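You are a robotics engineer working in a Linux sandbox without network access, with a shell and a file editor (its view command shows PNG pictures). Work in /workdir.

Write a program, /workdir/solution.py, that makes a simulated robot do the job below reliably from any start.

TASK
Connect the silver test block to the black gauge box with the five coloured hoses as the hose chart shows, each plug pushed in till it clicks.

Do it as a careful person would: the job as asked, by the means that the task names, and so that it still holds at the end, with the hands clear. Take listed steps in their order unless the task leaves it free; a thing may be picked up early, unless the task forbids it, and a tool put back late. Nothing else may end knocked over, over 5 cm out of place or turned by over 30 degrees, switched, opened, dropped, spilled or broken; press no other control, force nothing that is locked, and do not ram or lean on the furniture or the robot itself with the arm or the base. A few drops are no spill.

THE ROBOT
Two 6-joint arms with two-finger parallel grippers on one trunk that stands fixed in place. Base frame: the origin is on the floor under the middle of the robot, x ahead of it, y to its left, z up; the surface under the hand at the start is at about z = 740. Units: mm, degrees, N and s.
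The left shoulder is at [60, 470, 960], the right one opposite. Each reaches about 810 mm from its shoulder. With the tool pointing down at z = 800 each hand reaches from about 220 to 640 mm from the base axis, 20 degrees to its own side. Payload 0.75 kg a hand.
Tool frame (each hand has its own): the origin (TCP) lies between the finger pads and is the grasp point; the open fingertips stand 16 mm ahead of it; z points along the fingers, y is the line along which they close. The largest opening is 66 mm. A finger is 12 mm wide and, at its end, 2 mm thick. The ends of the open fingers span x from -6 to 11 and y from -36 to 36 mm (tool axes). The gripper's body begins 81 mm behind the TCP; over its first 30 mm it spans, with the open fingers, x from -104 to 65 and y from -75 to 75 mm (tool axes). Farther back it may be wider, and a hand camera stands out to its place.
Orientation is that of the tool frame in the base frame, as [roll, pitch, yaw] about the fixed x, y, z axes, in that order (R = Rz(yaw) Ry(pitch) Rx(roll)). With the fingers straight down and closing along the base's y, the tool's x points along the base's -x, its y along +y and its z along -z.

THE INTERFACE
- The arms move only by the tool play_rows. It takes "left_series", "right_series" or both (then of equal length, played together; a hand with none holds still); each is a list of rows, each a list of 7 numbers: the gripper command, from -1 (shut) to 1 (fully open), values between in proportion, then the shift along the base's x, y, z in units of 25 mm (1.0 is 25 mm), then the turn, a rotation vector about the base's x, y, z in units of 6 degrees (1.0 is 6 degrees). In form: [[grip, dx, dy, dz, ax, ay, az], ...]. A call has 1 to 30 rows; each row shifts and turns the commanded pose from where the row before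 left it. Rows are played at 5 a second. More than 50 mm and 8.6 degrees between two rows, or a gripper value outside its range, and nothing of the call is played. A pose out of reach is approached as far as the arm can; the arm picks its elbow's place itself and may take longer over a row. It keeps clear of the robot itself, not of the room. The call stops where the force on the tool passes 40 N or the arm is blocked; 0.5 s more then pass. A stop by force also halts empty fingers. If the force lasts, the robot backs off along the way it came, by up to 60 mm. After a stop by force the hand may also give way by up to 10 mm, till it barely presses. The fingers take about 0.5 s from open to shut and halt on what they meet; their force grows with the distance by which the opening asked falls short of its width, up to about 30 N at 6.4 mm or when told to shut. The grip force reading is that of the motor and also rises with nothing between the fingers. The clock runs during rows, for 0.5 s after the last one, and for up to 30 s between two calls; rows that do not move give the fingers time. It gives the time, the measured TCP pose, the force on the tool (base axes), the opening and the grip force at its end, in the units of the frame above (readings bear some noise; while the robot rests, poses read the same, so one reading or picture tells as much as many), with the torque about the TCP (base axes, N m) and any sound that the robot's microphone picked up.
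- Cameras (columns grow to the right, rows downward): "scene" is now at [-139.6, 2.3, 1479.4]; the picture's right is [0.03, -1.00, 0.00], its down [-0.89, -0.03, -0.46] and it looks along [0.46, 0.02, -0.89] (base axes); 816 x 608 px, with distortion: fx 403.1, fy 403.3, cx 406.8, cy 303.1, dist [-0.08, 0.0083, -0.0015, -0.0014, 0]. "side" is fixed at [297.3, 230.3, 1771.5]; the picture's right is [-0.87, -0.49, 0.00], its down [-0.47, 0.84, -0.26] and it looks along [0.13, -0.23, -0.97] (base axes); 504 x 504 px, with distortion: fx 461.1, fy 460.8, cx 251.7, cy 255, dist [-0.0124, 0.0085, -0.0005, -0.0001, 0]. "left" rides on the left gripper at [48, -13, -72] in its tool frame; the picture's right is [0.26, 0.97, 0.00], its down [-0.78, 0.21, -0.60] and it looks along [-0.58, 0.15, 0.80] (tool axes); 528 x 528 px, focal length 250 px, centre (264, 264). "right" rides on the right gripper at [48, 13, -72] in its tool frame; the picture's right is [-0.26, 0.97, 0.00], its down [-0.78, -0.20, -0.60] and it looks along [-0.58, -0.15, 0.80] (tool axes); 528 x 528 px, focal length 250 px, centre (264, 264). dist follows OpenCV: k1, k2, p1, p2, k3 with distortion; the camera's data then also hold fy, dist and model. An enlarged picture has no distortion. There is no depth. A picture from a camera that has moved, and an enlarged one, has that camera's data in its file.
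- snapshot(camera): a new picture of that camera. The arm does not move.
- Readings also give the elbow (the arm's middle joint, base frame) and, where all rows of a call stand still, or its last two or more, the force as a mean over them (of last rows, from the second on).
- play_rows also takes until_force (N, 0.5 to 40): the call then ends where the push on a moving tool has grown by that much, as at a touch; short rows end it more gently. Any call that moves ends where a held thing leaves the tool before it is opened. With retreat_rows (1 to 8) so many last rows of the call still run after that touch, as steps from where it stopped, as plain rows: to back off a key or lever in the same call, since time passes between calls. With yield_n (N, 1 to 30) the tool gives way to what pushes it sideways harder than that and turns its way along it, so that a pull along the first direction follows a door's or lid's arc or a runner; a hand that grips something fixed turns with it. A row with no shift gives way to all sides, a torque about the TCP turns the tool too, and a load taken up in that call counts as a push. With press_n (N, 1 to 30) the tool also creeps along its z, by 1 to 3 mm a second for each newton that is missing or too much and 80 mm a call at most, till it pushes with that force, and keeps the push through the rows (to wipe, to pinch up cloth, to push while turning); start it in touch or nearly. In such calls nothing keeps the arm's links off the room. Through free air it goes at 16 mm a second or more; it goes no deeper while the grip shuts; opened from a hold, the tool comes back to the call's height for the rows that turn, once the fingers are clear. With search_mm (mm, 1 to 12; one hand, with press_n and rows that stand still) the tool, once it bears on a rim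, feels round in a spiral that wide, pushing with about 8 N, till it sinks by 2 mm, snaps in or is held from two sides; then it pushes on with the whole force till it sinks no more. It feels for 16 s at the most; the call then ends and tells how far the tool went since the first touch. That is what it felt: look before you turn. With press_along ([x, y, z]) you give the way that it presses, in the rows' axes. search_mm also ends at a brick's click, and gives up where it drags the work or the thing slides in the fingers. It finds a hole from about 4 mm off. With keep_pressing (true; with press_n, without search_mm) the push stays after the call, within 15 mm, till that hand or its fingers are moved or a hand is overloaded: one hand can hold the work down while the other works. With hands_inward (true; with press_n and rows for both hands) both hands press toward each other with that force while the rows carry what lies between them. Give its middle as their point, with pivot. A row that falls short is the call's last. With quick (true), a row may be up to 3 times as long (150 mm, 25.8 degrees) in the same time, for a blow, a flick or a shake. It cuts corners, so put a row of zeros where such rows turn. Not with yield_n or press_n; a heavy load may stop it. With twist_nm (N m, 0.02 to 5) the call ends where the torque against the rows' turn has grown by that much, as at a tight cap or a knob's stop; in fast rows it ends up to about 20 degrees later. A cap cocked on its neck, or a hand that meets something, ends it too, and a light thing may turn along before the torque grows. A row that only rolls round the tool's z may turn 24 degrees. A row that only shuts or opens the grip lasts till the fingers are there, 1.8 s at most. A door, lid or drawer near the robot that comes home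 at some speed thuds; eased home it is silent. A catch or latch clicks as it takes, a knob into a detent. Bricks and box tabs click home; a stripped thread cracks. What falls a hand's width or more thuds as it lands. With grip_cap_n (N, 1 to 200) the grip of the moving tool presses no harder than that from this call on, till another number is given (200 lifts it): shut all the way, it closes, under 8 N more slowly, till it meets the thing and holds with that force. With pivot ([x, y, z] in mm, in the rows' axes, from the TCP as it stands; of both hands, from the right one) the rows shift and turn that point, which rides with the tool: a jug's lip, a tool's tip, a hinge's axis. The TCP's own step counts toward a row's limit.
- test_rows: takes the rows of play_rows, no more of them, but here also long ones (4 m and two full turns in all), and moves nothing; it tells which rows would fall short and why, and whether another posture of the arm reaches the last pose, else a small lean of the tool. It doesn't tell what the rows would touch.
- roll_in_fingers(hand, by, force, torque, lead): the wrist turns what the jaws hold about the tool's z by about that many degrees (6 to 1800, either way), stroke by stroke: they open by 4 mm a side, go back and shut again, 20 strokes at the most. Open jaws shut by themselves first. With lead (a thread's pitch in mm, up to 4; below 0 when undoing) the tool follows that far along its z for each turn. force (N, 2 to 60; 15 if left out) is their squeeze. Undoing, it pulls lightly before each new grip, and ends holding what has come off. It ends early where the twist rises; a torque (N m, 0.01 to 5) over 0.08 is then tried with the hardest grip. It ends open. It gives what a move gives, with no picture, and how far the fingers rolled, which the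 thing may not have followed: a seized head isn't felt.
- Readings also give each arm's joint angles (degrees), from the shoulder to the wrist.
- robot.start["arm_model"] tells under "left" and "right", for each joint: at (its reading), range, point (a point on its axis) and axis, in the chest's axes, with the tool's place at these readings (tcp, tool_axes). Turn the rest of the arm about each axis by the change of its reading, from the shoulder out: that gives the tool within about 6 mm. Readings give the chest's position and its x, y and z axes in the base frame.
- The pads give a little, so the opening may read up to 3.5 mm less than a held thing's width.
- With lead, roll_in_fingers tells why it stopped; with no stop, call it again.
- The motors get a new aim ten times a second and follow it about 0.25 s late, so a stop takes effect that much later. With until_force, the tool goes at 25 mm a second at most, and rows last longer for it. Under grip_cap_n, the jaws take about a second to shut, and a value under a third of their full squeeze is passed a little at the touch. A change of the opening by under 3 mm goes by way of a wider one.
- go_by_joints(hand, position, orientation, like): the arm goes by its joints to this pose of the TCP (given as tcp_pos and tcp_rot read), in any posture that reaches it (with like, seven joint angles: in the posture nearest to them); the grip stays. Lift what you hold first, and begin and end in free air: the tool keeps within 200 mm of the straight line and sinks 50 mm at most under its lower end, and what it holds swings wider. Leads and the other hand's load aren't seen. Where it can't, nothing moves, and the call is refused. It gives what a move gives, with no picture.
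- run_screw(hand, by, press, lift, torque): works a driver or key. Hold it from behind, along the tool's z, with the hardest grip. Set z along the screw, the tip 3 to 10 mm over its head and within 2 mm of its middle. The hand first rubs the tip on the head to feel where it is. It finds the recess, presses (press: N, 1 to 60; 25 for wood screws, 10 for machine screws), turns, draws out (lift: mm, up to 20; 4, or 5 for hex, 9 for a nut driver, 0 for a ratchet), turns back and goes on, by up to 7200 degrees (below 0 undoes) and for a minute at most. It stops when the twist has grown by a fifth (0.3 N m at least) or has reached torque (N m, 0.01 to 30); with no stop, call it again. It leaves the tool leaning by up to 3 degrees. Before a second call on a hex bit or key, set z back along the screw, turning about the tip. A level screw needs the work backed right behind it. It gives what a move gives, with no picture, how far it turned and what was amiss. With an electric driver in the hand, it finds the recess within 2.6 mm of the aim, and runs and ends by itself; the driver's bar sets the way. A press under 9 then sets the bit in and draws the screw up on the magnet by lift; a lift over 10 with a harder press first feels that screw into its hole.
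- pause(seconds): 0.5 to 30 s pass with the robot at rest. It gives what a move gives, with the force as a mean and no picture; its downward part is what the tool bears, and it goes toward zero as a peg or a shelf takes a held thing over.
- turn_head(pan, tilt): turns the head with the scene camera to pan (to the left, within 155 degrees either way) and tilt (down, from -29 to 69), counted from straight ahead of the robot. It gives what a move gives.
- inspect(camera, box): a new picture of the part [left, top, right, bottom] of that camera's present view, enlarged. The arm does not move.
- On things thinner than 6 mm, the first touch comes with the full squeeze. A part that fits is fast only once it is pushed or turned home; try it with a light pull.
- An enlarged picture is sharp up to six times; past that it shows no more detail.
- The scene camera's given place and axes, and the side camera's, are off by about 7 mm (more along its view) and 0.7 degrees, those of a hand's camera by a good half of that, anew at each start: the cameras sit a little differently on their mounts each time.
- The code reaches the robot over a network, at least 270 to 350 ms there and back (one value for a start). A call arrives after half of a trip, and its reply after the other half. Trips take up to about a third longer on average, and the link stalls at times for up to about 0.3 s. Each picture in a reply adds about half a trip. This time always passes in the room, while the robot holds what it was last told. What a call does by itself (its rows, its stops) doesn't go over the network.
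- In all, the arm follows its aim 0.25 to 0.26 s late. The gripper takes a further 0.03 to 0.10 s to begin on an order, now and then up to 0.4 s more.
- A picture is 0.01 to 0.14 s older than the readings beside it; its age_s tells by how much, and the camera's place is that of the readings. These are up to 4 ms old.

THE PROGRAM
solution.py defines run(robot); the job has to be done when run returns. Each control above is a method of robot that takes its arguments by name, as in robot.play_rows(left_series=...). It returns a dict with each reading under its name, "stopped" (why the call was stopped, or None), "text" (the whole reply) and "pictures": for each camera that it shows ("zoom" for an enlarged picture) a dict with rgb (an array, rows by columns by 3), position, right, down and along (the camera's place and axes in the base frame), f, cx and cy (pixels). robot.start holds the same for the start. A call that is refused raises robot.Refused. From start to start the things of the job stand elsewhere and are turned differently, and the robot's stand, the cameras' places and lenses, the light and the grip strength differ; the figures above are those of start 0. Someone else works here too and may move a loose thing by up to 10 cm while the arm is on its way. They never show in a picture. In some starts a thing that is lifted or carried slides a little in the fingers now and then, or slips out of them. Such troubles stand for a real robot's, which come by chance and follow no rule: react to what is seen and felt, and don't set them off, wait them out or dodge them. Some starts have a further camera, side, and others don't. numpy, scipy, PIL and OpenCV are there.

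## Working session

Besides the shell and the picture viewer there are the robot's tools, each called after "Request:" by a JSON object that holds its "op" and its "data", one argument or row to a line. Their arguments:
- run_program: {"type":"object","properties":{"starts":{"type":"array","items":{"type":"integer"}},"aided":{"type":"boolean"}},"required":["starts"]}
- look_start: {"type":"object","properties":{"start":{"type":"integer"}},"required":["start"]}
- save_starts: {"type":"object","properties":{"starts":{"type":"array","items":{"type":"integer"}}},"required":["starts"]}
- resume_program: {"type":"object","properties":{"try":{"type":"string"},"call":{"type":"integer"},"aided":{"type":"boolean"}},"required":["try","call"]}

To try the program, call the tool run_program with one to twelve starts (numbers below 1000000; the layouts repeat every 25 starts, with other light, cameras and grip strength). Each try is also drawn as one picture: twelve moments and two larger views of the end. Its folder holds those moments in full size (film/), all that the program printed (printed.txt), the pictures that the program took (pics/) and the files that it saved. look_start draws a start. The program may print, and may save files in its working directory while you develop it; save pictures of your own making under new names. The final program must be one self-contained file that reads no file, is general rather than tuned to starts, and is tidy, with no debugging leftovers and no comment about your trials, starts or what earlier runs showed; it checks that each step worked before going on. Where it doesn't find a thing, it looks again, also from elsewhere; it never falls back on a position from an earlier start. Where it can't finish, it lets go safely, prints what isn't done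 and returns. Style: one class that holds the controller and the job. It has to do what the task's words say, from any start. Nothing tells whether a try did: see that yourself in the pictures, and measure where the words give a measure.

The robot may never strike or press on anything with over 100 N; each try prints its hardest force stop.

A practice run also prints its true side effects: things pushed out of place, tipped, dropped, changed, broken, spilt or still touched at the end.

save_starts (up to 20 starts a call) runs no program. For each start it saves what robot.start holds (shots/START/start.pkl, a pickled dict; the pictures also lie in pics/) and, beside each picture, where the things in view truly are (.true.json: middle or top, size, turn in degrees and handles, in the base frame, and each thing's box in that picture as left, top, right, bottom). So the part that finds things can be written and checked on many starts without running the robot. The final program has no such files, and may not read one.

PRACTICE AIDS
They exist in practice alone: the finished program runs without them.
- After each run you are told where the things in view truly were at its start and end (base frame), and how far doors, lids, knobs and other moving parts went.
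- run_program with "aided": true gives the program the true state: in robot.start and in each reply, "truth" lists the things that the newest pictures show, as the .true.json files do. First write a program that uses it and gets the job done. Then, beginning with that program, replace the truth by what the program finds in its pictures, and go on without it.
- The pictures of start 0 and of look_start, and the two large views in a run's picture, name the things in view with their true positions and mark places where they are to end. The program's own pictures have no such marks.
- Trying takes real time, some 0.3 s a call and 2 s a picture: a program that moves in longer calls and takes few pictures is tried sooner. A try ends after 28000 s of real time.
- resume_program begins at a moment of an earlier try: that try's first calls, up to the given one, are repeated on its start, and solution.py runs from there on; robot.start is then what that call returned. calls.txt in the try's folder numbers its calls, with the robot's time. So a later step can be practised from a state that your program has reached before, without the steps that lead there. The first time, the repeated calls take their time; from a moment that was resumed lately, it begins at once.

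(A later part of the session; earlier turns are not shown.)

```bash
cd /workdir && cat src/c_vis.py
```

```text
# ---------------------------------------------------------------- pictures

def log_colours(rgb):
    """Red and blue against green, and the brightness, all as logarithms."""
    logs = np.log(np.maximum(cv2.GaussianBlur(rgb, (0, 0), 1.0) - np.float32([0, 2, 11]), 8))
    return np.dstack([logs[..., 0] - logs[..., 1], logs[..., 2] - logs[..., 1], logs[..., 1]])


def mat_colour(picture):
    """The colour of the green mat, which all other colours of that camera are measured from."""
    tones = log_colours(picture["rgb"].astype(np.float32))[::2, ::2].reshape(-1, 3)
    red, blue, light = tones.T
    tones = tones[(red + blue < -0.25) & (red < -0.02) & (blue < -0.1) & (light > 3.8)]
    mat = np.median(tones, 0)
    for _ in range(3):
        near = tones[np.linalg.norm(tones[:, :2] - mat[:2], axis=1) < 0.08]
        mat = np.r_[np.median(near[:, :2], 0), np.percentile(near[:, 2], 70)]
    return mat.astype(np.float32)


def make_view(picture, mat):
    rgb = picture["rgb"].astype(np.float32)
    axes = np.transpose([picture["right"], picture["down"], picture["along"]])
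    return SimpleNamespace(
        rgb=rgb, tones=log_colours(rgb) - mat, clear=np.ones(rgb.shape[:2], np.float32),
        pos=np.array(picture["position"], float), axes=Rotation.from_matrix(axes).as_matrix(),
        f=picture["f"], centre=np.array([picture["cx"], picture["cy"]]) - 0.5)


def likeness(tones, colour):
    red, blue, light = tones[..., 0], tones[..., 1], tones[..., 2]
    if colour == "red":
        return ramp(red, 0.45, 0.8) * ramp(blue, -0.35, -0.2)
    if colour == "yellow":
        return ramp(-blue, 0.33, 0.65) * ramp(red, 0.85, 0.65) * ramp(red, -0.2, 0)
    if colour == "green":
        return ramp(-0.8 * red - 0.6 * blue, 0.06, 0.26) * ramp(red, 0, -0.08)
    if colour == "blue":
        return ramp(0.83 * blue - 0.55 * red, 0.3, 0.52)
    if colour == "brass":
        return np.clip(-blue / 0.35, -1, 2.5)
    neutral = ramp(np.hypot(red - 0.15, blue - 0.15), 0.17, 0.1)
    return neutral * (ramp(light, 0.15, 0.45) if colour == "bright" else ramp(light, -0.45, 0.05))


def project(view, points):
    seen = (points - view.pos) @ view.axes
    return seen[..., :2] / np.maximum(seen[..., 2:], 1) * view.f + view.centre


def sample(image, pixels):
    pixels = pixels.astype(np.float32)
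    return cv2.remap(image, pixels[..., 0], pixels[..., 1], cv2.INTER_LINEAR)


def disc(radius):
    return cv2.getStructuringElement(cv2.MORPH_ELLIPSE, (2 * round(radius) + 1,) * 2)


def frame_round(view, points, square=False):
    """The box of a camera's plain view that holds these points."""
    pixels = project(view, np.array(points, float))
    size = np.array(view.rgb.shape[1::-1])
    span = np.minimum(np.full(2, max(*np.ptp(pixels, axis=0), 88)) if square else np.ptp(pixels, axis=0), size)
    low = np.clip((pixels.min(0) + pixels.max(0) - span) / 2, 0, size - span)
    return [int(v) for v in np.r_[low, low.astype(int) + span.astype(int)]]


def hide(view, corners):
    """Marks what the convex body with these corners covers."""
    hull = cv2.convexHull(np.round(project(view, corners)).astype(np.int32))
    cv2.fillConvexPoly(view.clear, hull, 0)


# ---------------------------------------------------------------- top views of the bench

def top_view(views, height, corner=MAP_CORNER, size=MAP_SIZE, axes=np.eye(3), origin=np.zeros(3)):
    """Colours on a level plane, indexed by x and y; axes and origin place the views' frame."""
    cells = lattice(np.arange(size[0]) + corner[0], np.arange(size[1]) + corner[1], [height])
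    cells = ((cells - origin) @ axes).reshape(*size, 3)
    tones = np.zeros((*size, 3), np.float32)
    for view in views:
        pixels = project(view, cells)
        seen = sample(view.clear, pixels) > 0.99
        tones[seen] = sample(view.tones, pixels)[seen]
    return tones


def read_map(image, cells):
    return ndimage.map_coordinates(image, np.moveaxis(cells, -1, 0), order=1)


def box_marks(hand):
    """Height, colour, place from the middle socket and weight of what marks out a box."""
    row = np.c_[np.zeros(5), SOCKET_PITCH[hand] * np.arange(-2, 3)]
    circle = np.array([heading(angle)[:2, 0] for angle in range(0, 360, 30)])

    def rings(middles, radius):
        return (middles[:, None] + radius * circle).reshape(-1, 2)

    marks = [(SOCKET_Z, "brass", rings(row, 7), 0.3), (SOCKET_Z, "brass", rings(row, 14), -0.3)]
    if hand == "right":
        dials = row + [57, 0]
        return marks + [(BENCH + 73, "bright", rings(dials, 18), 1),
                        (BENCH + 73, "bright", rings(dials, 28), -1)]
    return marks + [(BENCH + 66, "blue", lattice([55, 67], range(-72, 73, 6)), 1),
                    (BENCH + 66, "blue", lattice([49, 73], range(-72, 73, 6)), -0.6),
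                    (BENCH + 66, "blue", lattice([57, 65], [-86, -80, 80, 86]), -0.5),
                    (BENCH + 66, "blue", lattice([57, 65], [-72, -67, 67, 72]), 0.5),
                    (BENCH + 66, "white", lattice([25, 35, 45], range(-120, 121, 20)), 0.3)]


def find_box(views, hand):
    """The middle socket and the axes of the box that this hand serves, or None."""
    marks = box_marks(hand)
    planes = {height: top_view(views, height) for height, *_ in marks}
    layers = [(likeness(planes[height], colour), spots, weight / len(spots))
              for height, colour, spots, weight in marks]
    coarse = [cv2.GaussianBlur(image, (0, 0), 2)[::3, ::3] for image, *_ in layers]
    best = (-np.inf,)
    for yaw in range(-45, 46, 3):
        total = 0
        for image, (_, spots, weight) in zip(coarse, layers):
            kernel = np.zeros((121, 121), np.float32)
            np.add.at(kernel, tuple(np.round(spots @ heading(yaw)[:2, :2].T / 3 + 60).astype(int).T), weight)
            total = total + cv2.filter2D(image, -1, kernel, borderType=cv2.BORDER_CONSTANT)
        best = max(best, (total.max(), *3 * np.array(np.unravel_index(total.argmax(), total.shape)), yaw))
    pose = np.array(best[1:], float)
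    for step in (1.5, 1.0, 0.5, 0.25):
        poses = pose + step * lattice(*[range(-2, 3)] * 3) * [1, 1, 0.6]
        rots = np.array([heading(yaw)[:2, :2].T for yaw in poses[:, 2]])
        total = sum(weight * read_map(image, spots @ rots + poses[:, None, :2]).sum(1)
                    for image, spots, weight in layers)
        pose = poses[total.argmax()]
    note("box", hand, pose[:2] + MAP_CORNER, pose[2], best[0], total.max())  #dbg
    if total.max() < 0.6:
        return None
    return SimpleNamespace(pos=np.r_[pose[:2] + MAP_CORNER, SOCKET_Z], axes=heading(pose[2]))


def thin_parts(image):
    return image - cv2.morphologyEx(image, cv2.MORPH_OPEN, disc(7))


def find_plugs(image, corner):
    """Thick blobs of one colour with a hose behind them, the most plug-like first."""
    thin = thin_parts(image)
    image = (image + cv2.morphologyEx(image, cv2.MORPH_CLOSE, disc(6))) / 2
    blurred = cv2.GaussianBlur(image, (0, 0), 5) - cv2.GaussianBlur(image, (0, 0), 16)
    peaks = np.argwhere((blurred == ndimage.maximum_filter(blurred, 13)) & (blurred > 0.3))
    yaws = np.arange(-180, 180, 5)
    rots = np.array([heading(yaw)[:2, :2].T for yaw in yaws])
    core, flanks = lattice(range(-11, 12, 4), [-6, -2, 2, 6]), lattice(range(-11, 12, 4), [-12.5, 12.5])
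    ends = lattice([-18, 18], [-6, -3, 3, 6])
    behind = lattice(range(-30, -61, -6), np.linspace(-1, 1, 15))
    behind[:, 1] *= 0.55 * (-behind[:, 0] - 22)
    plugs = []
    for peak in sorted(peaks, key=lambda cell: -blurred[tuple(cell)])[:25]:
        middles = peak + lattice(*[range(-4, 5, 2)] * 2)

        def seen(spots, where=image):
            return read_map(where, (spots @ rots)[None] + middles[:, None, None])

        hose = seen(behind, thin).reshape(len(middles), len(yaws), -1, 15).max(-1).mean(-1)
        shape = seen(core).mean(-1) - 0.7 * seen(flanks).mean(-1) - 0.5 * seen(ends).mean(-1)
        score = shape + 0.4 * hose
        i, j = np.unravel_index(score.argmax(), score.shape)
        if shape[i, j] > 0.3:
            plugs.append(SimpleNamespace(pos=np.r_[middles[i] + corner, LYING_Z], yaw=float(yaws[j]),
                                         score=score[i, j], hose=hose[i, j]))
    return sorted(plugs, key=lambda plug: -plug.score)


def cell_of(places):
    """Map indices of places on the bench."""
    cells = np.clip(np.round(np.asarray(places)[..., :2] - MAP_CORNER), 0, np.array(MAP_SIZE) - 1)
    return tuple(np.moveaxis(cells.astype(int), -1, 0))


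def hull_of(cells):
    """The convex part of the map that these cells span."""
    return cv2.fillConvexPoly(np.zeros(MAP_SIZE, np.uint8), cv2.convexHull(cells[:, ::-1].astype(np.int32)), 1) > 0


def trace_hose(seen, hidden):
    """The longest course along what is seen of a hose, passing where it may lie hidden."""
    seen, hidden = seen[::2, ::2], hidden[::2, ::2]
    cost = np.where(seen > 0.45, 2 - seen, np.where(hidden, 3.0, 30.0))
    index = np.arange(cost.size).reshape(cost.shape)
    links = [(index[:-1], index[1:], 1), (index[:, :-1], index[:, 1:], 1),
             (index[:-1, :-1], index[1:, 1:], 1.41), (index[1:, :-1], index[:-1, 1:], 1.41)]
    source, target = (np.concatenate([link[k].ravel() for link in links]) for k in (0, 1))
    length = np.concatenate([np.full(link[0].size, link[2]) for link in links])
    graph = sparse.csr_matrix((length * (cost.flat[source] + cost.flat[target]), (source, target)),
                              shape=(cost.size, cost.size))
    pieces, count = ndimage.label(seen > 0.45, np.ones((3, 3)))
    if not count:
        return np.zeros((0, 2))
    end = np.flatnonzero(pieces == 1 + np.bincount(pieces.ravel())[1:].argmax())[0]
    for _ in range(3):
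        total, before = dijkstra(graph, directed=False, indices=end, return_predecessors=True, limit=2000)
        gain, reached = np.zeros(cost.size), np.flatnonzero(np.isfinite(total))
        for cell in reached[np.argsort(total[reached])[1:]]:
            gain[cell] = gain[before[cell]] + (1 if cost.flat[cell] < 2 else -0.07 * cost.flat[cell])
        end = gain.argmax()
    chain = [end]
    while before[chain[-1]] >= 0:
        chain.append(before[chain[-1]])
    course = 2.0 * np.transpose(np.unravel_index(chain, cost.shape)) + MAP_CORNER
    return ndimage.uniform_filter1d(course, 5, axis=0, mode="nearest")


def map_bench(views, boxes):
    """Where each colour lies on the open bench, where a hose may lie hidden, and what is bare mat."""
    tones = top_view(views, LYING_Z)
    bare = (np.hypot(tones[..., 0], tones[..., 1]) < 0.09) & tones.any(2)
    pieces = ndimage.label(cv2.morphologyEx(bare.astype(np.uint8), cv2.MORPH_OPEN, disc(6)))[0]
    mat = np.argwhere(np.isin(pieces, 1 + np.flatnonzero(np.bincount(pieces.ravel())[1:] > 5000)))
    bench = ndimage.binary_erosion(hull_of(mat), disc(2))
    places = lattice(*map(range, MAP_SIZE)).reshape(*MAP_SIZE, 2) + MAP_CORNER
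    free, roomy = np.ones(MAP_SIZE, bool), np.ones(MAP_SIZE, bool)
    for hand, box in boxes.items():
        depth, width = np.moveaxis((places - box.pos[:2]) @ box.axes[:2, :2], -1, 0)
        beyond = abs(width) - BOX_SIZE[hand][1] / 2
        free &= (depth < 125) | (beyond > 150)
        roomy &= (depth < -45) | (beyond > 150)
        corners = box.pos + lattice([-3, BOX_SIZE[hand][0]], np.array([-0.5, 0.5]) * BOX_SIZE[hand][1], [-36, 32]) @ box.axes.T
        eye = views[0].pos
        shadow = eye + (corners - eye) * (LYING_Z - eye[2]) / (corners[:, 2:] - eye[2])
        free &= ~ndimage.binary_dilation(hull_of(np.transpose(cell_of(np.vstack([shadow, corners])))), disc(3))
        free &= (depth < 0) | (beyond > 0)
    maps = {colour: likeness(tones, "bright" if colour == "white" else colour) * (bench & free) for colour in COLOURS}
    return SimpleNamespace(maps=maps, hidden=free & ~(bench & bare),
                           bare=ndimage.binary_closing(bare, disc(1)) & bench & roomy)


# ---------------------------------------------------------------- fitting outlines in hand views
# An outline gives, for an eye in the thing's own axes, points on its visible edges, their
# tangents, and the way out of the thing (zero on edges that lie within its silhouette).

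def plug_outline(eye):
    """The hexagon and the ferrule of a plug, x toward the pin."""
    along, rows = np.array([1.0, 0, 0]), []
    faces = rolls(range(0, 360, 60))
    facing = [(face[:, 1] @ eye - 7.5) / np.linalg.norm(eye) for face in faces]
    for i, face in enumerate(faces):
        normal, across = face[:, 1], face[:, 2]
        shown = [facing[i] > 0.1, facing[(i + 1) % 6] > 0.1]
        if any(shown):
            outward = (normal + faces[(i + 1) % 6][:, 1]) * (not all(shown))
            rows += [(7.5 * normal + 4.33 * across + x * along, along, outward) for x in np.linspace(-11.5, 11.5, 15)]
        ends = {1: along, -1: 0 * along} if shown[0] else {-1: normal} if -0.45 < facing[i] < 0 else {}
        for end, outward in ends.items():
            for w in np.linspace(-3.6, 3.6, 9):
                radius = np.hypot(7.5, w)
                rows.append((7.5 * normal + w * across + end * (HEXAGON - 0.55 * (radius - 7.5)) * along,
                             across - end * 0.55 * w / radius * along, outward))
    for x, radius, arc, count in ((-14.88, 5.95, 100, 25), (-15.88, 4.35, 70, 11), (-23.88, 4.4, 70, 13)):
        for face in rolls(np.degrees(np.arctan2(eye[2], eye[1])) + np.linspace(-arc, arc, count)):
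            rows.append((radius * face[:, 1] + x * along, face[:, 2], -face[:, 1] * (radius > 5)))
    return np.transpose(rows, (1, 0, 2))


def socket_outline(_eye):
    """The brass hexagon round a socket, x into the box."""
    faces = rolls(range(0, 360, 60))
    return np.transpose([(radius * (0.866 * face[:, 1] + w * face[:, 2]), face[:, 2], out * face[:, 1])
                         for face in faces for radius, out, count in ((10.05, 1, 12), (5.0, -1, 6))
                         for w in np.linspace(-0.4, 0.4, count)], (1, 0, 2))


def finger_outline(eye):
    """The ends of both fingers when fully open, tool axes."""
    rows = []
    near = np.sign(eye[1])
    for side, tip, skew, front, slope, back in ((near, 32.43, -0.08, -3.41, 0.08, 8.18),
                                                (-near, 33.48, -0.16, -1.19, 0.21, 8.32)):
        for start, way, outward, steps in (
                ([0, side * tip, FINGER_TIP], [1, side * skew, 0], [0, -side, 1], np.linspace(-3.5, 3.5, 8)),
                ([front, side * 33, FINGER_TIP], [-slope, 0, -1], [-1, -side, 0], np.linspace(3, 28, 14)),
                ([back, side * 35, FINGER_TIP], [0.21, side * 0.4, -1], [1, 0, 1], np.linspace(2, 22, 14))):
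            rows += [(start + step * np.array(way), way, outward) for step in steps]
    return np.transpose(np.array(rows, float), (1, 0, 2))


def finger_corners(opening, side):
    """Corners of one finger, tool axes."""
    return np.array([[x, side * y, FINGER_TIP - up] for up in (0, 70)
                     for x in (-3.5 - 0.38 * up, 8.5 + 0.21 * up)
                     for y in (opening / 2 + 0.2 + 0.05 * up, opening / 2 + 2.5 + 0.4 * up)])


def drawn(view, outline, pos, axes):
    """An outline's points, their pixels, their normals in the picture, and which are on the rim."""
    points, tangents, outward = outline(axes.T @ (view.pos - pos))
    pixels = project(view, points @ axes.T + pos)
    tangents = unit(project(view, (points + 0.1 * tangents) @ axes.T + pos) - pixels)
    normals = np.c_[-tangents[:, 1], tangents[:, 0]]
    side = np.sum((project(view, (points + 0.1 * outward) @ axes.T + pos) - pixels) * normals, 1)
    return points, pixels, normals * np.where(side < 0, -1, 1)[:, None], outward.any(1)


def find_edges(view, mask, pixels, normals, rim, span, trust):
    """The best edge within span pixels of each point, and how sure it is; trust if off the mask's."""
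    offsets = np.arange(-span - 5, span + 6.0)
    lines = pixels[:, None] + offsets[:, None] * normals[:, None]
    sideways = (normals[:, ::-1] * [1, -1])[:, None]
    profile = np.mean([sample(view.rgb, lines + k * sideways) for k in (-3, -1.5, 0, 1.5, 3)], 0)
    inside = np.mean([sample(mask, lines + k * sideways) for k in (-2, 0, 2)], 0)
    clear = ndimage.minimum_filter1d(sample(view.clear, lines), 9, axis=1)
    slope = np.linalg.norm(ndimage.gaussian_filter1d(profile, 1.0, axis=1, order=1, mode="nearest"), axis=2)
    within, beyond = ((np.roll(inside, 3 * k, 1) + np.roll(inside, 4 * k, 1)) / 2 for k in (1, -1))
    fitting = np.where(rim[:, None], np.clip(1.5 * (within - beyond), trust, 1), 1)
    peak = (slope >= np.roll(slope, 1, 1)) & (slope >= np.roll(slope, -1, 1)) & (abs(offsets) <= span)
    sure = slope / (slope + 1.5) * fitting * peak * clear
    i = np.arange(len(pixels))
    j = np.clip((sure * (1 - 0.5 * (offsets / (span + 6)) ** 2)).argmax(1), 1, len(offsets) - 2)
    a, b, c = slope[i, j - 1], slope[i, j], slope[i, j + 1]
    shift = offsets[j] + np.clip(0.5 * (a - c) / np.minimum(a - 2 * b + c, -1e-6), -0.5, 0.5)
    return pixels + shift[:, None] * normals, sure[i, j]


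def places_round(view, pos, reach, depths):
    """A grid of places across the line of sight to pos."""
    steps = np.arange(-reach, reach + 0.1, 1.0)
    return pos + lattice(steps, steps, depths) @ (turn_onto(view.axes[:, 2], unit(pos - view.pos)) @ view.axes).T


def best_overlap(view, outline, mask, pos, axes, reach):
    """The place within reach of pos where the outline's rim best encloses the mask."""
    points, _, normals, rim = drawn(view, outline, pos, axes)
    places = places_round(view, pos, reach, [-6, 0, 6])
    pixels = project(view, places[:, None] + points[rim] @ axes.T)
    margin = normals[rim] * 1.1 * view.f / ((pos - view.pos) @ view.axes[:, 2])
    inner, outer = pixels - margin, pixels + margin
    step = np.clip(sample(mask, inner) - sample(mask, outer), -1, 1)
    return places[(step * sample(view.clear, inner) * sample(view.clear, outer)).sum(1).argmax()]


def edge_maps(view, blur):
    """For each of twelve directions, how near each pixel is to an edge that faces that way."""
    smooth = cv2.GaussianBlur(view.rgb, (0, 0), 1.3)
    by_row, by_column = np.gradient(smooth, axis=(0, 1))
    xx, xy, yy = ((a * b).sum(2) for a, b in ((by_column, by_column), (by_column, by_row), (by_row, by_row)))
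    maps = []
    for angle in np.radians(range(0, 360, 30)):
        power = np.maximum(2 * ((xx - yy) * np.cos(angle) + 2 * xy * np.sin(angle)) - xx - yy, 0).astype(np.float32)
        maps.append(cv2.GaussianBlur(cv2.dilate(power / (power + 1.5), disc(blur)), (0, 0), blur) * view.clear)
    return np.array(maps)


def fit(view, outline, mask, pos, axes, spread, reach=0, spans=(1.6, 1.0, 0.6, 0.35, 0.25), trust=0.0):
    """Fits an outline to the picture; spread is how far off (mm, degrees) pos and axes may be."""
    prior = 1 / np.r_[spread[:3], np.radians(spread[3:])] ** 2
    first_pos, first_axes = pos, axes
    if reach:
        pos = best_overlap(view, outline, mask, pos, axes, reach)
    scale = view.f / ((pos - view.pos) @ view.axes[:, 2])
    for span in np.maximum(np.round(scale * np.array(spans)), 3):
        points, pixels, normals, rim = drawn(view, outline, pos, axes)
        edges, sure = find_edges(view, mask, pixels, normals, rim, span, trust)

        def misses(change):
            moved = points @ (axes @ turn(change[3:])).T + pos + first_axes @ change[:3]
            return np.sum((project(view, moved) - edges) * normals, 1)

        for _ in range(5):
            miss = misses(np.zeros(6))
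            jacobian = np.transpose([(misses(1e-4 * e) - miss) / 1e-4 for e in np.eye(6)])
            weight = 0.3 * sure / (max(0.5, span / 6) ** 2 + miss ** 2)
            strayed = np.r_[first_axes.T @ (pos - first_pos), turn_between(np.eye(3), first_axes.T @ axes)]
            normal = jacobian.T @ (jacobian * weight[:, None]) + np.diag(prior)
            change = -np.linalg.solve(normal, jacobian.T @ (weight * miss) + prior * strayed)
            pos, axes = pos + first_axes @ change[:3], axes @ turn(change[3:])
    support = sure / (1 + (misses(np.zeros(6)) / 0.8) ** 2)
    shown = sample(view.clear, pixels[None]).mean()
    return SimpleNamespace(pos=pos, axes=axes, shown=shown, quality=support.mean() / max(shown, 0.3),
                           points=points, support=support, sd=np.sqrt(np.diag(np.linalg.inv(normal))),  #dbg
                           )


def fit_plug(view, colour, pos, axes):
    return fit(view, plug_outline, likeness(view.tones, colour), pos, axes, [4, 4, 4, 10, 6, 6],
               spans=(0.8, 0.5, 0.35, 0.25), trust=0.5)


def seek_plug(view, colour, pos, axes, reach, yaws, tilts):
    """The best fit of a plug within reach of pos, turned from axes by these angles and at any roll."""
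    keep(view, colour, pos, axes, reach, yaws, tilts)  #dbg
    edges = edge_maps(view, 0.3 * view.f / np.linalg.norm(pos - view.pos))
    places = places_round(view, pos, reach, [-8, -4, 0, 4, 8])
    tinted = sample(likeness(view.tones, colour),
                    project(view, places[:, None] + lattice([-9, -3, 3, 9], [-3, 3], [3]) @ axes.T)).mean(1)
    places = places[tinted >= 0.5 * tinted.max()]
    seen = ((places - view.pos) @ view.axes).astype(np.float32)
    starts = []
    for turned in axes @ Rotation.from_euler("ZYX", lattice(yaws, tilts, range(0, 60, 12)), degrees=True).as_matrix():
        points, _, normals, _ = (part[::2] for part in drawn(view, plug_outline, pos, turned))
        direction = np.round(np.arctan2(normals[:, 1], normals[:, 0]) * 12 / np.pi).astype(int) % 12
        x, y, z = seen.T[:, :, None] + (points @ turned.T @ view.axes).T[:, None].astype(np.float32)
        column, row = (np.clip(u * view.f / z + centre + 0.5, 0, size - 1).astype(int)
                       for u, centre, size in zip((x, y), view.centre, edges.shape[:0:-1]))
        scores = edges[direction, row, column].mean(1)
        starts.append((scores.max(), places[scores.argmax()], turned))
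    starts.sort(key=lambda start: -start[0])
    return max((fit_plug(view, colour, *start[1:]) for start in starts[:6]), key=lambda found: found.quality)
```

```bash
cd /workdir && sed -n 1,380p src/d_job.py
```

```text
# ---------------------------------------------------------------- the job

class BadHold(Exception):
    """The plug has slipped in the fingers, or out of them."""


class HoseJob:
    """Moves the arms, looks, and connects one hose after the other."""

    def __init__(self, robot):
        self.robot = robot
        start = robot.start
        chest = np.array(start["chest position"])
        self.arms = {hand: make_arm(start["arm_model"][hand], chest) for hand in HANDS}
        self.pose, self.joints, self.clicks = {}, {}, 0
        self.read(start)
        self.aim = dict(self.joints)            # where the motors are pulling each joint
        self.opening = dict.fromkeys(HANDS, FULL_OPENING)
        self.mat, self.camera = {}, {}
        for hand in HANDS:
            pos, axes = self.pose[hand]
            camera = self.camera[hand] = make_view(start["pictures"][hand], 0)
            camera.pos, camera.axes = axes.T @ (camera.pos - pos), axes.T @ camera.axes
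            camera.listed_pos = camera.pos
        self.skew = {hand: np.eye(3) for hand in HANDS}         # true tool axes within the read ones
        self.offset = {hand: np.zeros(3) for hand in HANDS}     # a hand's places less the survey's
        self.boxes, self.held, self.latched = {}, {}, set()
        self.setbacks = dict.fromkeys(COLOURS, 0)
        self.misses = {(colour, hand): 0 for colour in COLOURS for hand in HANDS}

    # ------------------------------------------------------------ moving

    def read(self, reply):
        self.reply = reply
        self.listen(reply)
        for hand, arm in self.arms.items():
            self.pose[hand] = (np.array(reply[f"{hand}_tcp_pos"]),
                               Rotation.from_euler("xyz", reply[f"{hand}_tcp_rot"], degrees=True).as_matrix())
            self.joints[hand] = inverse(arm, *self.pose[hand], np.radians(reply[f"{hand}_joint angles"])[arm.used])

    def listen(self, reply):
        self.clicks += any(word in str(reply.get("heard")) for word in ("snap", "click"))

    def row(self, hand, before, after):
        return [float(v) for v in (2 * self.opening[hand] / FULL_OPENING - 1, *(after[0] - before[0]) / 25,
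                                   *np.degrees(turn_between(before[1], after[1])) / 6)]

    def play(self, paths, rest=1):
        """Leads each hand's aim through its poses; False if the arms were stopped on the way."""
        paths = {hand: path + path[-1:] * rest for hand, path in paths.items()}
        rows = {hand: [self.row(hand, *pair) for pair in zip(path, path[1:])] for hand, path in paths.items()}
        for first in range(0, max(map(len, rows.values())), 30):
            self.read(self.robot.play_rows(**{f"{hand}_series": rows[hand][first:first + 30] for hand in rows}))
            if self.reply["stopped"]:
                note("STOPPED", self.reply["stopped"])  #dbg
                self.aim.update({hand: self.joints[hand] for hand in paths})
                return False
        return True

    def aimed(self, hand, aim=None):
        return forward(self.arms[hand], self.aim[hand] if aim is None else aim)[:2]

    def settle_aim(self, hand, aim, ways):
        """After a free move, a joint that has turned trails its aim by its friction band."""
        joints = self.joints[hand]
        self.aim[hand] = joints + np.where(ways != 0, PLAY * ways, np.clip(aim - joints, -PLAY, PLAY))

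    def line(self, hand, joints, goal, count):
        """Joint angles along a straight move that starts and ends gently."""
        arm = self.arms[hand]
        pos, axes, _ = forward(arm, joints)
        short = turn_between(axes, goal[1])
        for swing in (short, short - 2 * np.pi * unit(short)):
            path = [joints]
            for part in np.linspace(0, 1, count + 1)[1:]:
                part = (part + part * part * (3 - 2 * part)) / 2
                path.append(inverse(arm, pos + part * (goal[0] - pos), turn(part * swing) @ axes, path[-1]))
            if arm.range[5, 0] < path[-1][5] < arm.range[5, 1] or np.linalg.norm(short) < 2:
                break
        return path[1:]

    def move(self, *stages, step=30.0):
        """Moves the hands through free air; each stage gives a pose for every hand that moves."""
        tracks = {hand: [self.joints[hand]] for hand in stages[0]}
        for stage in stages:
            count = 1
            for hand, (pos, axes) in stage.items():
                now = self.aimed(hand, tracks[hand][-1])
                swing = np.degrees(np.linalg.norm(turn_between(now[1], axes)))
                count = max(count, np.linalg.norm(pos - now[0]) / step, swing / (5.5 if swing < 110 else 3.0))
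            for hand, goal in stage.items():
                tracks[hand] += self.line(hand, tracks[hand][-1], goal, int(np.ceil(count)))
        aims, ways = {}, {}
        for hand, track in tracks.items():
            lead = np.clip(self.aim[hand] - track[0], -PLAY, PLAY)
            aims[hand], ways[hand] = [self.aim[hand]], np.zeros(6)
            for i, (before, after) in enumerate(zip(track, track[1:])):
                turning = abs(after - before) * len(track) > np.radians(0.15)
                ways[hand] = np.where(turning, np.sign(after - before), ways[hand])
                wanted = np.where(ways[hand] != 0, PLAY * ways[hand], lead)
                if i == 0:
                    lead = wanted
                    aims[hand].append(before + lead)
                lead = lead + np.clip(wanted - lead, -0.5 * PLAY, 0.5 * PLAY) if i < len(track) - 2 else wanted
                aims[hand].append(after + lead)
        paths = {hand: [self.aimed(hand, aim) for aim in aims[hand]] for hand in aims}
        if not self.play(self.thinned(paths)):
            return False
        for hand in aims:
            self.settle_aim(hand, aims[hand][-1], ways[hand])
            note("  move", hand, stages[-1][hand][0], "err", self.pose[hand][0] - stages[-1][hand][0], np.degrees(turn_between(stages[-1][hand][1], self.pose[hand][1])))  #dbg
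        return True

    @staticmethod
    def thinned(paths):
        """The same paths, with more poses where a step is too long for one row."""
        result = {hand: path[:1] for hand, path in paths.items()}
        for i in range(1, len(next(iter(paths.values())))):
            steps = {hand: (path[i][0] - path[i - 1][0], turn_between(path[i - 1][1], path[i][1]))
                     for hand, path in paths.items()}
            count = int(max(max(np.linalg.norm(shift) / 48, np.degrees(np.linalg.norm(swing)) / 8.3)
                            for shift, swing in steps.values())) + 1
            for hand, (shift, swing) in steps.items():
                pos, axes = paths[hand][i - 1]
                result[hand] += [(pos + shift * k / count, turn(swing * k / count) @ axes) for k in range(1, count + 1)]
        return result

    def joint_step(self, hand, shift):
        """The joints' part in a short shift; rather than raise the shoulder, the tool tilts."""
        jacobian = forward(self.arms[hand], self.joints[hand])[2] * np.c_[[1, 1, 1, 40, 40, 40]]
        change = np.linalg.lstsq(jacobian, np.r_[shift, 0, 0, 0], rcond=1e-3)[0]
        if change[1] < 0:
            change = np.linalg.lstsq(jacobian * [1, 0, 1, 1, 1, 1], np.r_[shift, 0, 0, 0], rcond=1e-3)[0]
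        return change

    def step_aim(self, hand, change):
        """The aims that turn the joints by change against their friction, and the ways they turn."""
        joints = self.joints[hand]
        ways = np.sign(change) * (abs(change) > np.radians(0.03))
        return np.where(ways != 0, joints + change + PLAY * ways, self.aim[hand]), ways

    def glide(self, hand, goal):
        """A short, exact shift through free air."""
        shift = goal - self.pose[hand][0]
        aim, ways = self.step_aim(hand, self.joint_step(hand, shift))
        if self.pull_joints(hand, aim, int(np.linalg.norm(shift) / 3) + 1):
            self.settle_aim(hand, aim, ways)
        note("  glide", hand, shift @ self.boxes[hand].axes, "err", (self.pose[hand][0] - goal) @ self.boxes[hand].axes, ways.astype(int))  #dbg

    def pull_joints(self, hand, aim, rows=1):
        """Sets the motors' aims outright, as is needed to push with a known force."""
        start, self.aim[hand] = self.aim[hand], aim
        return self.play(self.thinned({hand: [self.aimed(hand, start + (aim - start) * k / rows)
                                              for k in range(rows + 1)]}))

    def grip(self, hands, opening):
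        self.opening.update(dict.fromkeys(hands, opening))
        self.play({hand: [self.pose[hand]] for hand in hands})

    def in_reach(self, hand, goal):
        reply = self.robot.test_rows(**{f"{hand}_series": [self.row(hand, self.pose[hand], goal)]})
        return "every row is in reach" in reply["text"]

    def park(self, hands=HANDS):
        """Takes the hands up and out of the scene camera's view."""
        self.move({hand: (np.r_[self.pose[hand][0][:2], max(self.pose[hand][0][2], BENCH + 150)], self.pose[hand][1])
                   for hand in hands},
                  {hand: (np.array([300, 470 * SIDE[hand], 980]), tool_axes(45 * SIDE[hand])) for hand in hands},
                  step=38)

    # ------------------------------------------------------------ looking

    def picture(self, camera, box=None):
        reply = self.robot.inspect(camera=camera, box=box) if box else self.robot.snapshot(camera=camera)
        self.listen(reply)
        return reply["pictures"]["zoom" if box else camera]

    def look(self, hand, points=None):
        """A view of the hand's camera in tool axes, enlarged to these points."""
        camera = self.camera[hand]
        view = make_view(self.picture(hand, None if points is None else frame_round(camera, points, True)),
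                         self.mat[hand])
        axes = view.axes @ camera.axes.T
        self.pose[hand] = (view.pos - axes @ camera.listed_pos, axes)
        self.joints[hand] = inverse(self.arms[hand], *self.pose[hand], self.joints[hand])
        view.pos, view.axes = camera.pos, camera.axes
        return view

    def hide_fingers(self, view, hand):
        for side in (1, -1):
            hide(view, finger_corners(self.reply[f"{hand}_finger_gap"], side))
        return view

    def calibrate(self):
        """Finds from the open fingers where each hand camera truly sits."""
        for spot in ([350, 190, 900], [320, 120, 870], [380, 60, 930]):
            hands = [hand for hand in HANDS if hand not in self.mat]
            if not hands:
                return
            self.move({hand: (np.multiply(spot, [1, SIDE[hand], 1]) + [0, 60 * SIDE[hand], 0],
                              tool_axes(-45 * SIDE[hand], 25)) for hand in hands}, step=38)
            for hand in hands:
                picture, camera = self.picture(hand), self.camera[hand]
                mat = mat_colour(picture)
                view = make_view(picture, mat)
                view.pos, view.axes = camera.listed_pos, camera.axes
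                light = np.log(cv2.GaussianBlur(view.rgb.mean(2), (0, 0), 1) + 5)
                on_fingers = project(view, finger_outline(view.pos)[0] * [1, 1.2, 1] - [0, 0, 12])
                dark = np.median(sample(light, on_fingers[None]))
                found = fit(view, finger_outline, ramp(light, dark + 0.55, dark + 0.25), np.zeros(3), np.eye(3),
                            [6, 6, 6, 0.3, 0.3, 0.3], reach=9)
                note("mount", hand, found.pos, found.quality, mat); shot(view, found)  #dbg
                if found.quality > 0.4:
                    camera.pos, self.mat[hand] = camera.listed_pos - found.pos, mat
                camera.mat = mat
        self.mat = {**{hand: self.camera[hand].mat for hand in HANDS}, **self.mat}

    def survey(self):
        """Finds the boxes and maps the bench with the scene camera; False if a box is not found."""
        for pan, tilt in ((0, 52), (8, 47), (-8, 57)):
            if "scene" not in self.camera:
                self.read(self.robot.turn_head(pan=pan, tilt=tilt))
                self.camera["scene"] = make_view(self.picture("scene"), 0)
            pictures = [self.picture("scene", frame_round(self.camera["scene"],
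                                                          lattice([190, 700], ys, [BENCH, BENCH + 70])))
                        for ys in ([480, -20], [20, -500])]
            self.mat.setdefault("scene", mat_colour(pictures[1]))
            views = [make_view(picture, self.mat["scene"]) for picture in pictures]
            boxes = {hand: find_box(views, hand) for hand in HANDS}
            if all(boxes.values()):
                self.boxes, self.bench = boxes, map_bench(views, boxes)
                tones = top_view(views, SOCKET_Z)
                self.latched = {end for end in self.latched if self.in_socket(tones, *end)}
                return True
            del self.camera["scene"]
        return False

    def socket(self, hand, colour):
        """The socket that the chart gives to this hose, as surveyed."""
        box = self.boxes[hand]
        return box.pos + box.axes[:, 1] * SOCKET_PITCH[hand] * (2 - CHART[colour][HANDS.index(hand)])

    def in_socket(self, tones, colour, hand):
        body = lattice(range(-22, -5, 3), range(-6, 7, 2), [0]) @ self.boxes[hand].axes.T + self.socket(hand, colour)
        seen = likeness(tones[cell_of(body)], colour).mean()
        if seen < 0.6: note("GONE", colour, hand, seen)  #dbg
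        return seen > 0.42

    def open_ends(self, colour):
        return [hand for hand in HANDS if (colour, hand) not in self.latched]

    def find_hose(self, colour):
        """Its course from left to right, its loose plugs by hand, and the colours lying on each part."""
        maps, ends = self.bench.maps, self.open_ends(colour)
        course = trace_hose(thin_parts(maps[colour]), self.bench.hidden)
        if len(course) < 25:
            return None
        tips = course[[0, -1]]
        leftness = tips[:, 1] if len(ends) == 2 else (SIDE[ends[0]] * distance(tips, self.socket(OTHER[ends[0]], colour)))
        course = course if leftness[0] > leftness[1] else course[::-1]
        best = {}
        for plug in find_plugs(maps[colour], MAP_CORNER):
            away = distance(course[[0, -1]], plug.pos)
            hand, rank = HANDS[away.argmin()], plug.score - 0.25 * (away.min() > 45)
            if hand in ends and rank > best.get(hand, (0.9,))[0]:
                best[hand] = rank, plug
        plugs = {hand: plug for hand, (_, plug) in best.items()}

        def lying_on(places, least):
            cells = cell_of(places)
            return {other for other in COLOURS if other != colour
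                    and np.sum((maps[other][cells] > 0.5) & (maps[colour][cells] < 0.4)) >= least}

        for plug in plugs.values():
            plug.under = lying_on(lattice(range(-10, 9, 2), range(-6, 7, 2)) @ heading(plug.yaw)[:2, :2].T
                                  + plug.pos[:2], 6)
        hose = SimpleNamespace(course=course, plugs=plugs, under=lying_on(course[20:-20], 2))
        note("hose", colour, round(length_of(course)), hose.under, [(h, p.pos[:2], p.yaw, round(p.score, 2), p.under) for h, p in plugs.items()])  #dbg
        return hose

    # ------------------------------------------------------------ picking up

    def posture(self, hand, colour):
        """Pitch and roll of the tool at a socket: as upright as reach allows, with the wrist well bent."""
        inward = self.boxes[hand].axes[:, 0]
        plug = self.socket(hand, colour) + self.offset[hand] - 15 * inward

        def cost(lean):
            fingers = tool_axes(yaw_of(inward), *lean)[:, 2]
            reach = plug - (WRIST + 10) * fingers - self.arms[hand].points[1]
            span = np.linalg.norm(reach)
            forearm = turn(unit(np.cross(UP, reach)) * np.arccos(min(span / ARM, 1))) @ unit(reach)
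            bend = np.degrees(np.arccos(forearm @ fingers))
            return (((lean[0] - PITCH) / 6) ** 2 + (lean[1] / 18) ** 2 + (max(0, span - 530) / 12) ** 2
                    + (max(0, 30 - bend) / 3) ** 2)

        return min(lattice(np.arange(PITCH, 33, 2), range(-42, 43, 2)), key=cost)

    def collides(self, hand, pos, axes, opening):
        """Whether fingers or gripper at this pose would touch a box or a latched plug."""
        parts = [np.linspace(*finger_corners(opening, side).reshape(2, 4, 3), 8).reshape(-1, 3) for side in (1, -1)]
        parts += [lattice([-20, 20], [-75, 75], [-81]), lattice([-104, 65], [-22, 22], [-81])]
        points = np.vstack(parts) @ axes.T + pos - self.offset[hand]
        for name, box in self.boxes.items():
            depth, width, height = ((points - box.pos) @ box.axes).T
            if np.any((depth > -2) & (depth < BOX_SIZE[name][0] + 4) & (abs(width) < BOX_SIZE[name][1] / 2 + 4)
                      & (height < 34)):
                return True
        return any(distance(points, self.socket(name, colour) - 20 * self.boxes[name].axes[:, 0]).min() < 18
                   for colour, name in self.latched)

    def grasp_pose(self, hand, pos, direction, pitch):
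        """The most upright pose round a plug or hose that is clear and in reach, and its opening; or None."""
        pitch = pitch + np.clip(np.degrees(np.arcsin(direction[2])), -10, 10)
        for twist in (0, -10 * SIDE[hand]):
            for lean in (0, 8, 14, 20, 26, 32, -8, -14, -19, -24, -30):
                axes = tool_axes(yaw_of(direction) + twist, pitch, lean * np.sign(direction[1]))
                goal = pos - axes @ IN_HAND, axes
                openings = [gap for gap in (NARROW_OPENING, GRASP_OPENING) if not self.collides(hand, *goal, gap)]
                if openings and self.in_reach(hand, goal):
                    note("  grasp", hand, twist, lean, openings)  #dbg
                    return *goal, openings[-1]
        return None

    def hover(self, places):
        """Takes hands, with their fingers apart, above places given with a yaw and a pitch."""
        self.opening.update(dict.fromkeys(places, GRASP_OPENING))
        above = {hand: (np.r_[max(pos[0], 260), pos[1], LYING_Z + 75], tool_axes(yaw, pitch))
                 for hand, (pos, yaw, pitch) in places.items()}
        return self.move({hand: (pos + 60 * UP, axes) for hand, (pos, axes) in above.items()}, above)

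    def look_down(self, hand, place, reach, height):
        """A view of the bench round a place, and the corner and colours of its top view."""
        pos, axes = self.pose[hand]
        view = self.look(hand, (place + lattice([-reach, reach], [-reach, reach], [0]) - pos) @ axes)
        pos, axes = self.pose[hand]
        corner = np.round(place[:2]) - 120
        return view, corner, top_view([self.hide_fingers(view, hand)], height, corner, (240, 240), axes, pos)

    def spot_plug(self, hand, colour, guess, yaw):
        """Place and axes of the plug that lies near guess, from a hand above it; or None."""
        view, corner, tones = self.look_down(hand, guess, 55, LYING_Z)
        plugs = [plug for plug in find_plugs(likeness(tones, colour), corner) if distance(plug.pos, guess) < 55]
        note("spot", hand, [(p.pos[:2] - guess[:2], p.yaw, round(p.score, 2), round(p.hose, 2)) for p in plugs])  #dbg
        for pos, along in [(plug.pos, plug.yaw) for plug in plugs[:2]] + [(plug.pos, yaw) for plug in plugs[:1]]:
            found = self.measure_plug(hand, colour, (pos, heading(along)), view)
            if found:
                return found
        return None

    def measure_plug(self, hand, colour, guess, view=None):
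        """Place and axes of a lying plug that is known to within some mm; or None."""
        if view is None:
            pos, axes = self.pose[hand]
            view = self.hide_fingers(self.look(hand, (guess[0] + lattice([-26, 26], [-26, 26], [0]) - pos) @ axes), hand)
        pos, axes = self.pose[hand]
        found = seek_plug(view, colour, axes.T @ (guess[0] - pos), axes.T @ heading(yaw_of(guess[1][:, 0])),
                          8, range(-10, 11, 5), [-6, 0, 6])
        note("lying", hand, pos + axes @ found.pos, pos + axes @ found.pos - guess[0], "yaw", yaw_of(axes @ found.axes[:, 0]), "rel", found.pos, self.pitch_in_hand(found), "q", found.quality); shot(view, found)  #dbg
        return (pos + axes @ found.pos, axes @ found.axes) if found.quality > 0.42 else None

    def close_in(self, colour, lying, pitch):
        """Brings the open fingers round the plugs, looking on the way; returns the hands that failed."""
        hands = list(lying)
        for height in (22, 0, 0, 0):
            goals = {hand: self.grasp_pose(hand, lying[hand][0], lying[hand][1][:, 0], pitch[hand]) for hand in hands}
            if not all(goals.values()):
                return [hand for hand in hands if not goals[hand]]
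            self.opening.update({hand: min(goal[2], self.opening[hand]) for hand, goal in goals.items()})
            self.move({hand: (pos - height * axes[:, 2], axes) for hand, (pos, axes, _) in goals.items()},
                      step=12 if height else 6)
            lying.update({hand: self.measure_plug(hand, colour, lying[hand]) or lying[hand] for hand in hands})
            off = {hand: abs((lying[hand][0] - self.pose[hand][0]) @ self.pose[hand][1] - IN_HAND) for hand in hands}
            hands = [hand for hand in hands if np.any(off[hand] > [3, 3, 2.5])]
            if not hands:
                break
        return [hand for hand in hands if off[hand].max() > 5]

    def check_hold(self, hand, colour, view=None):
        """Measures where the plug sits in the fingers, and tells whether it can be plugged in so."""
```

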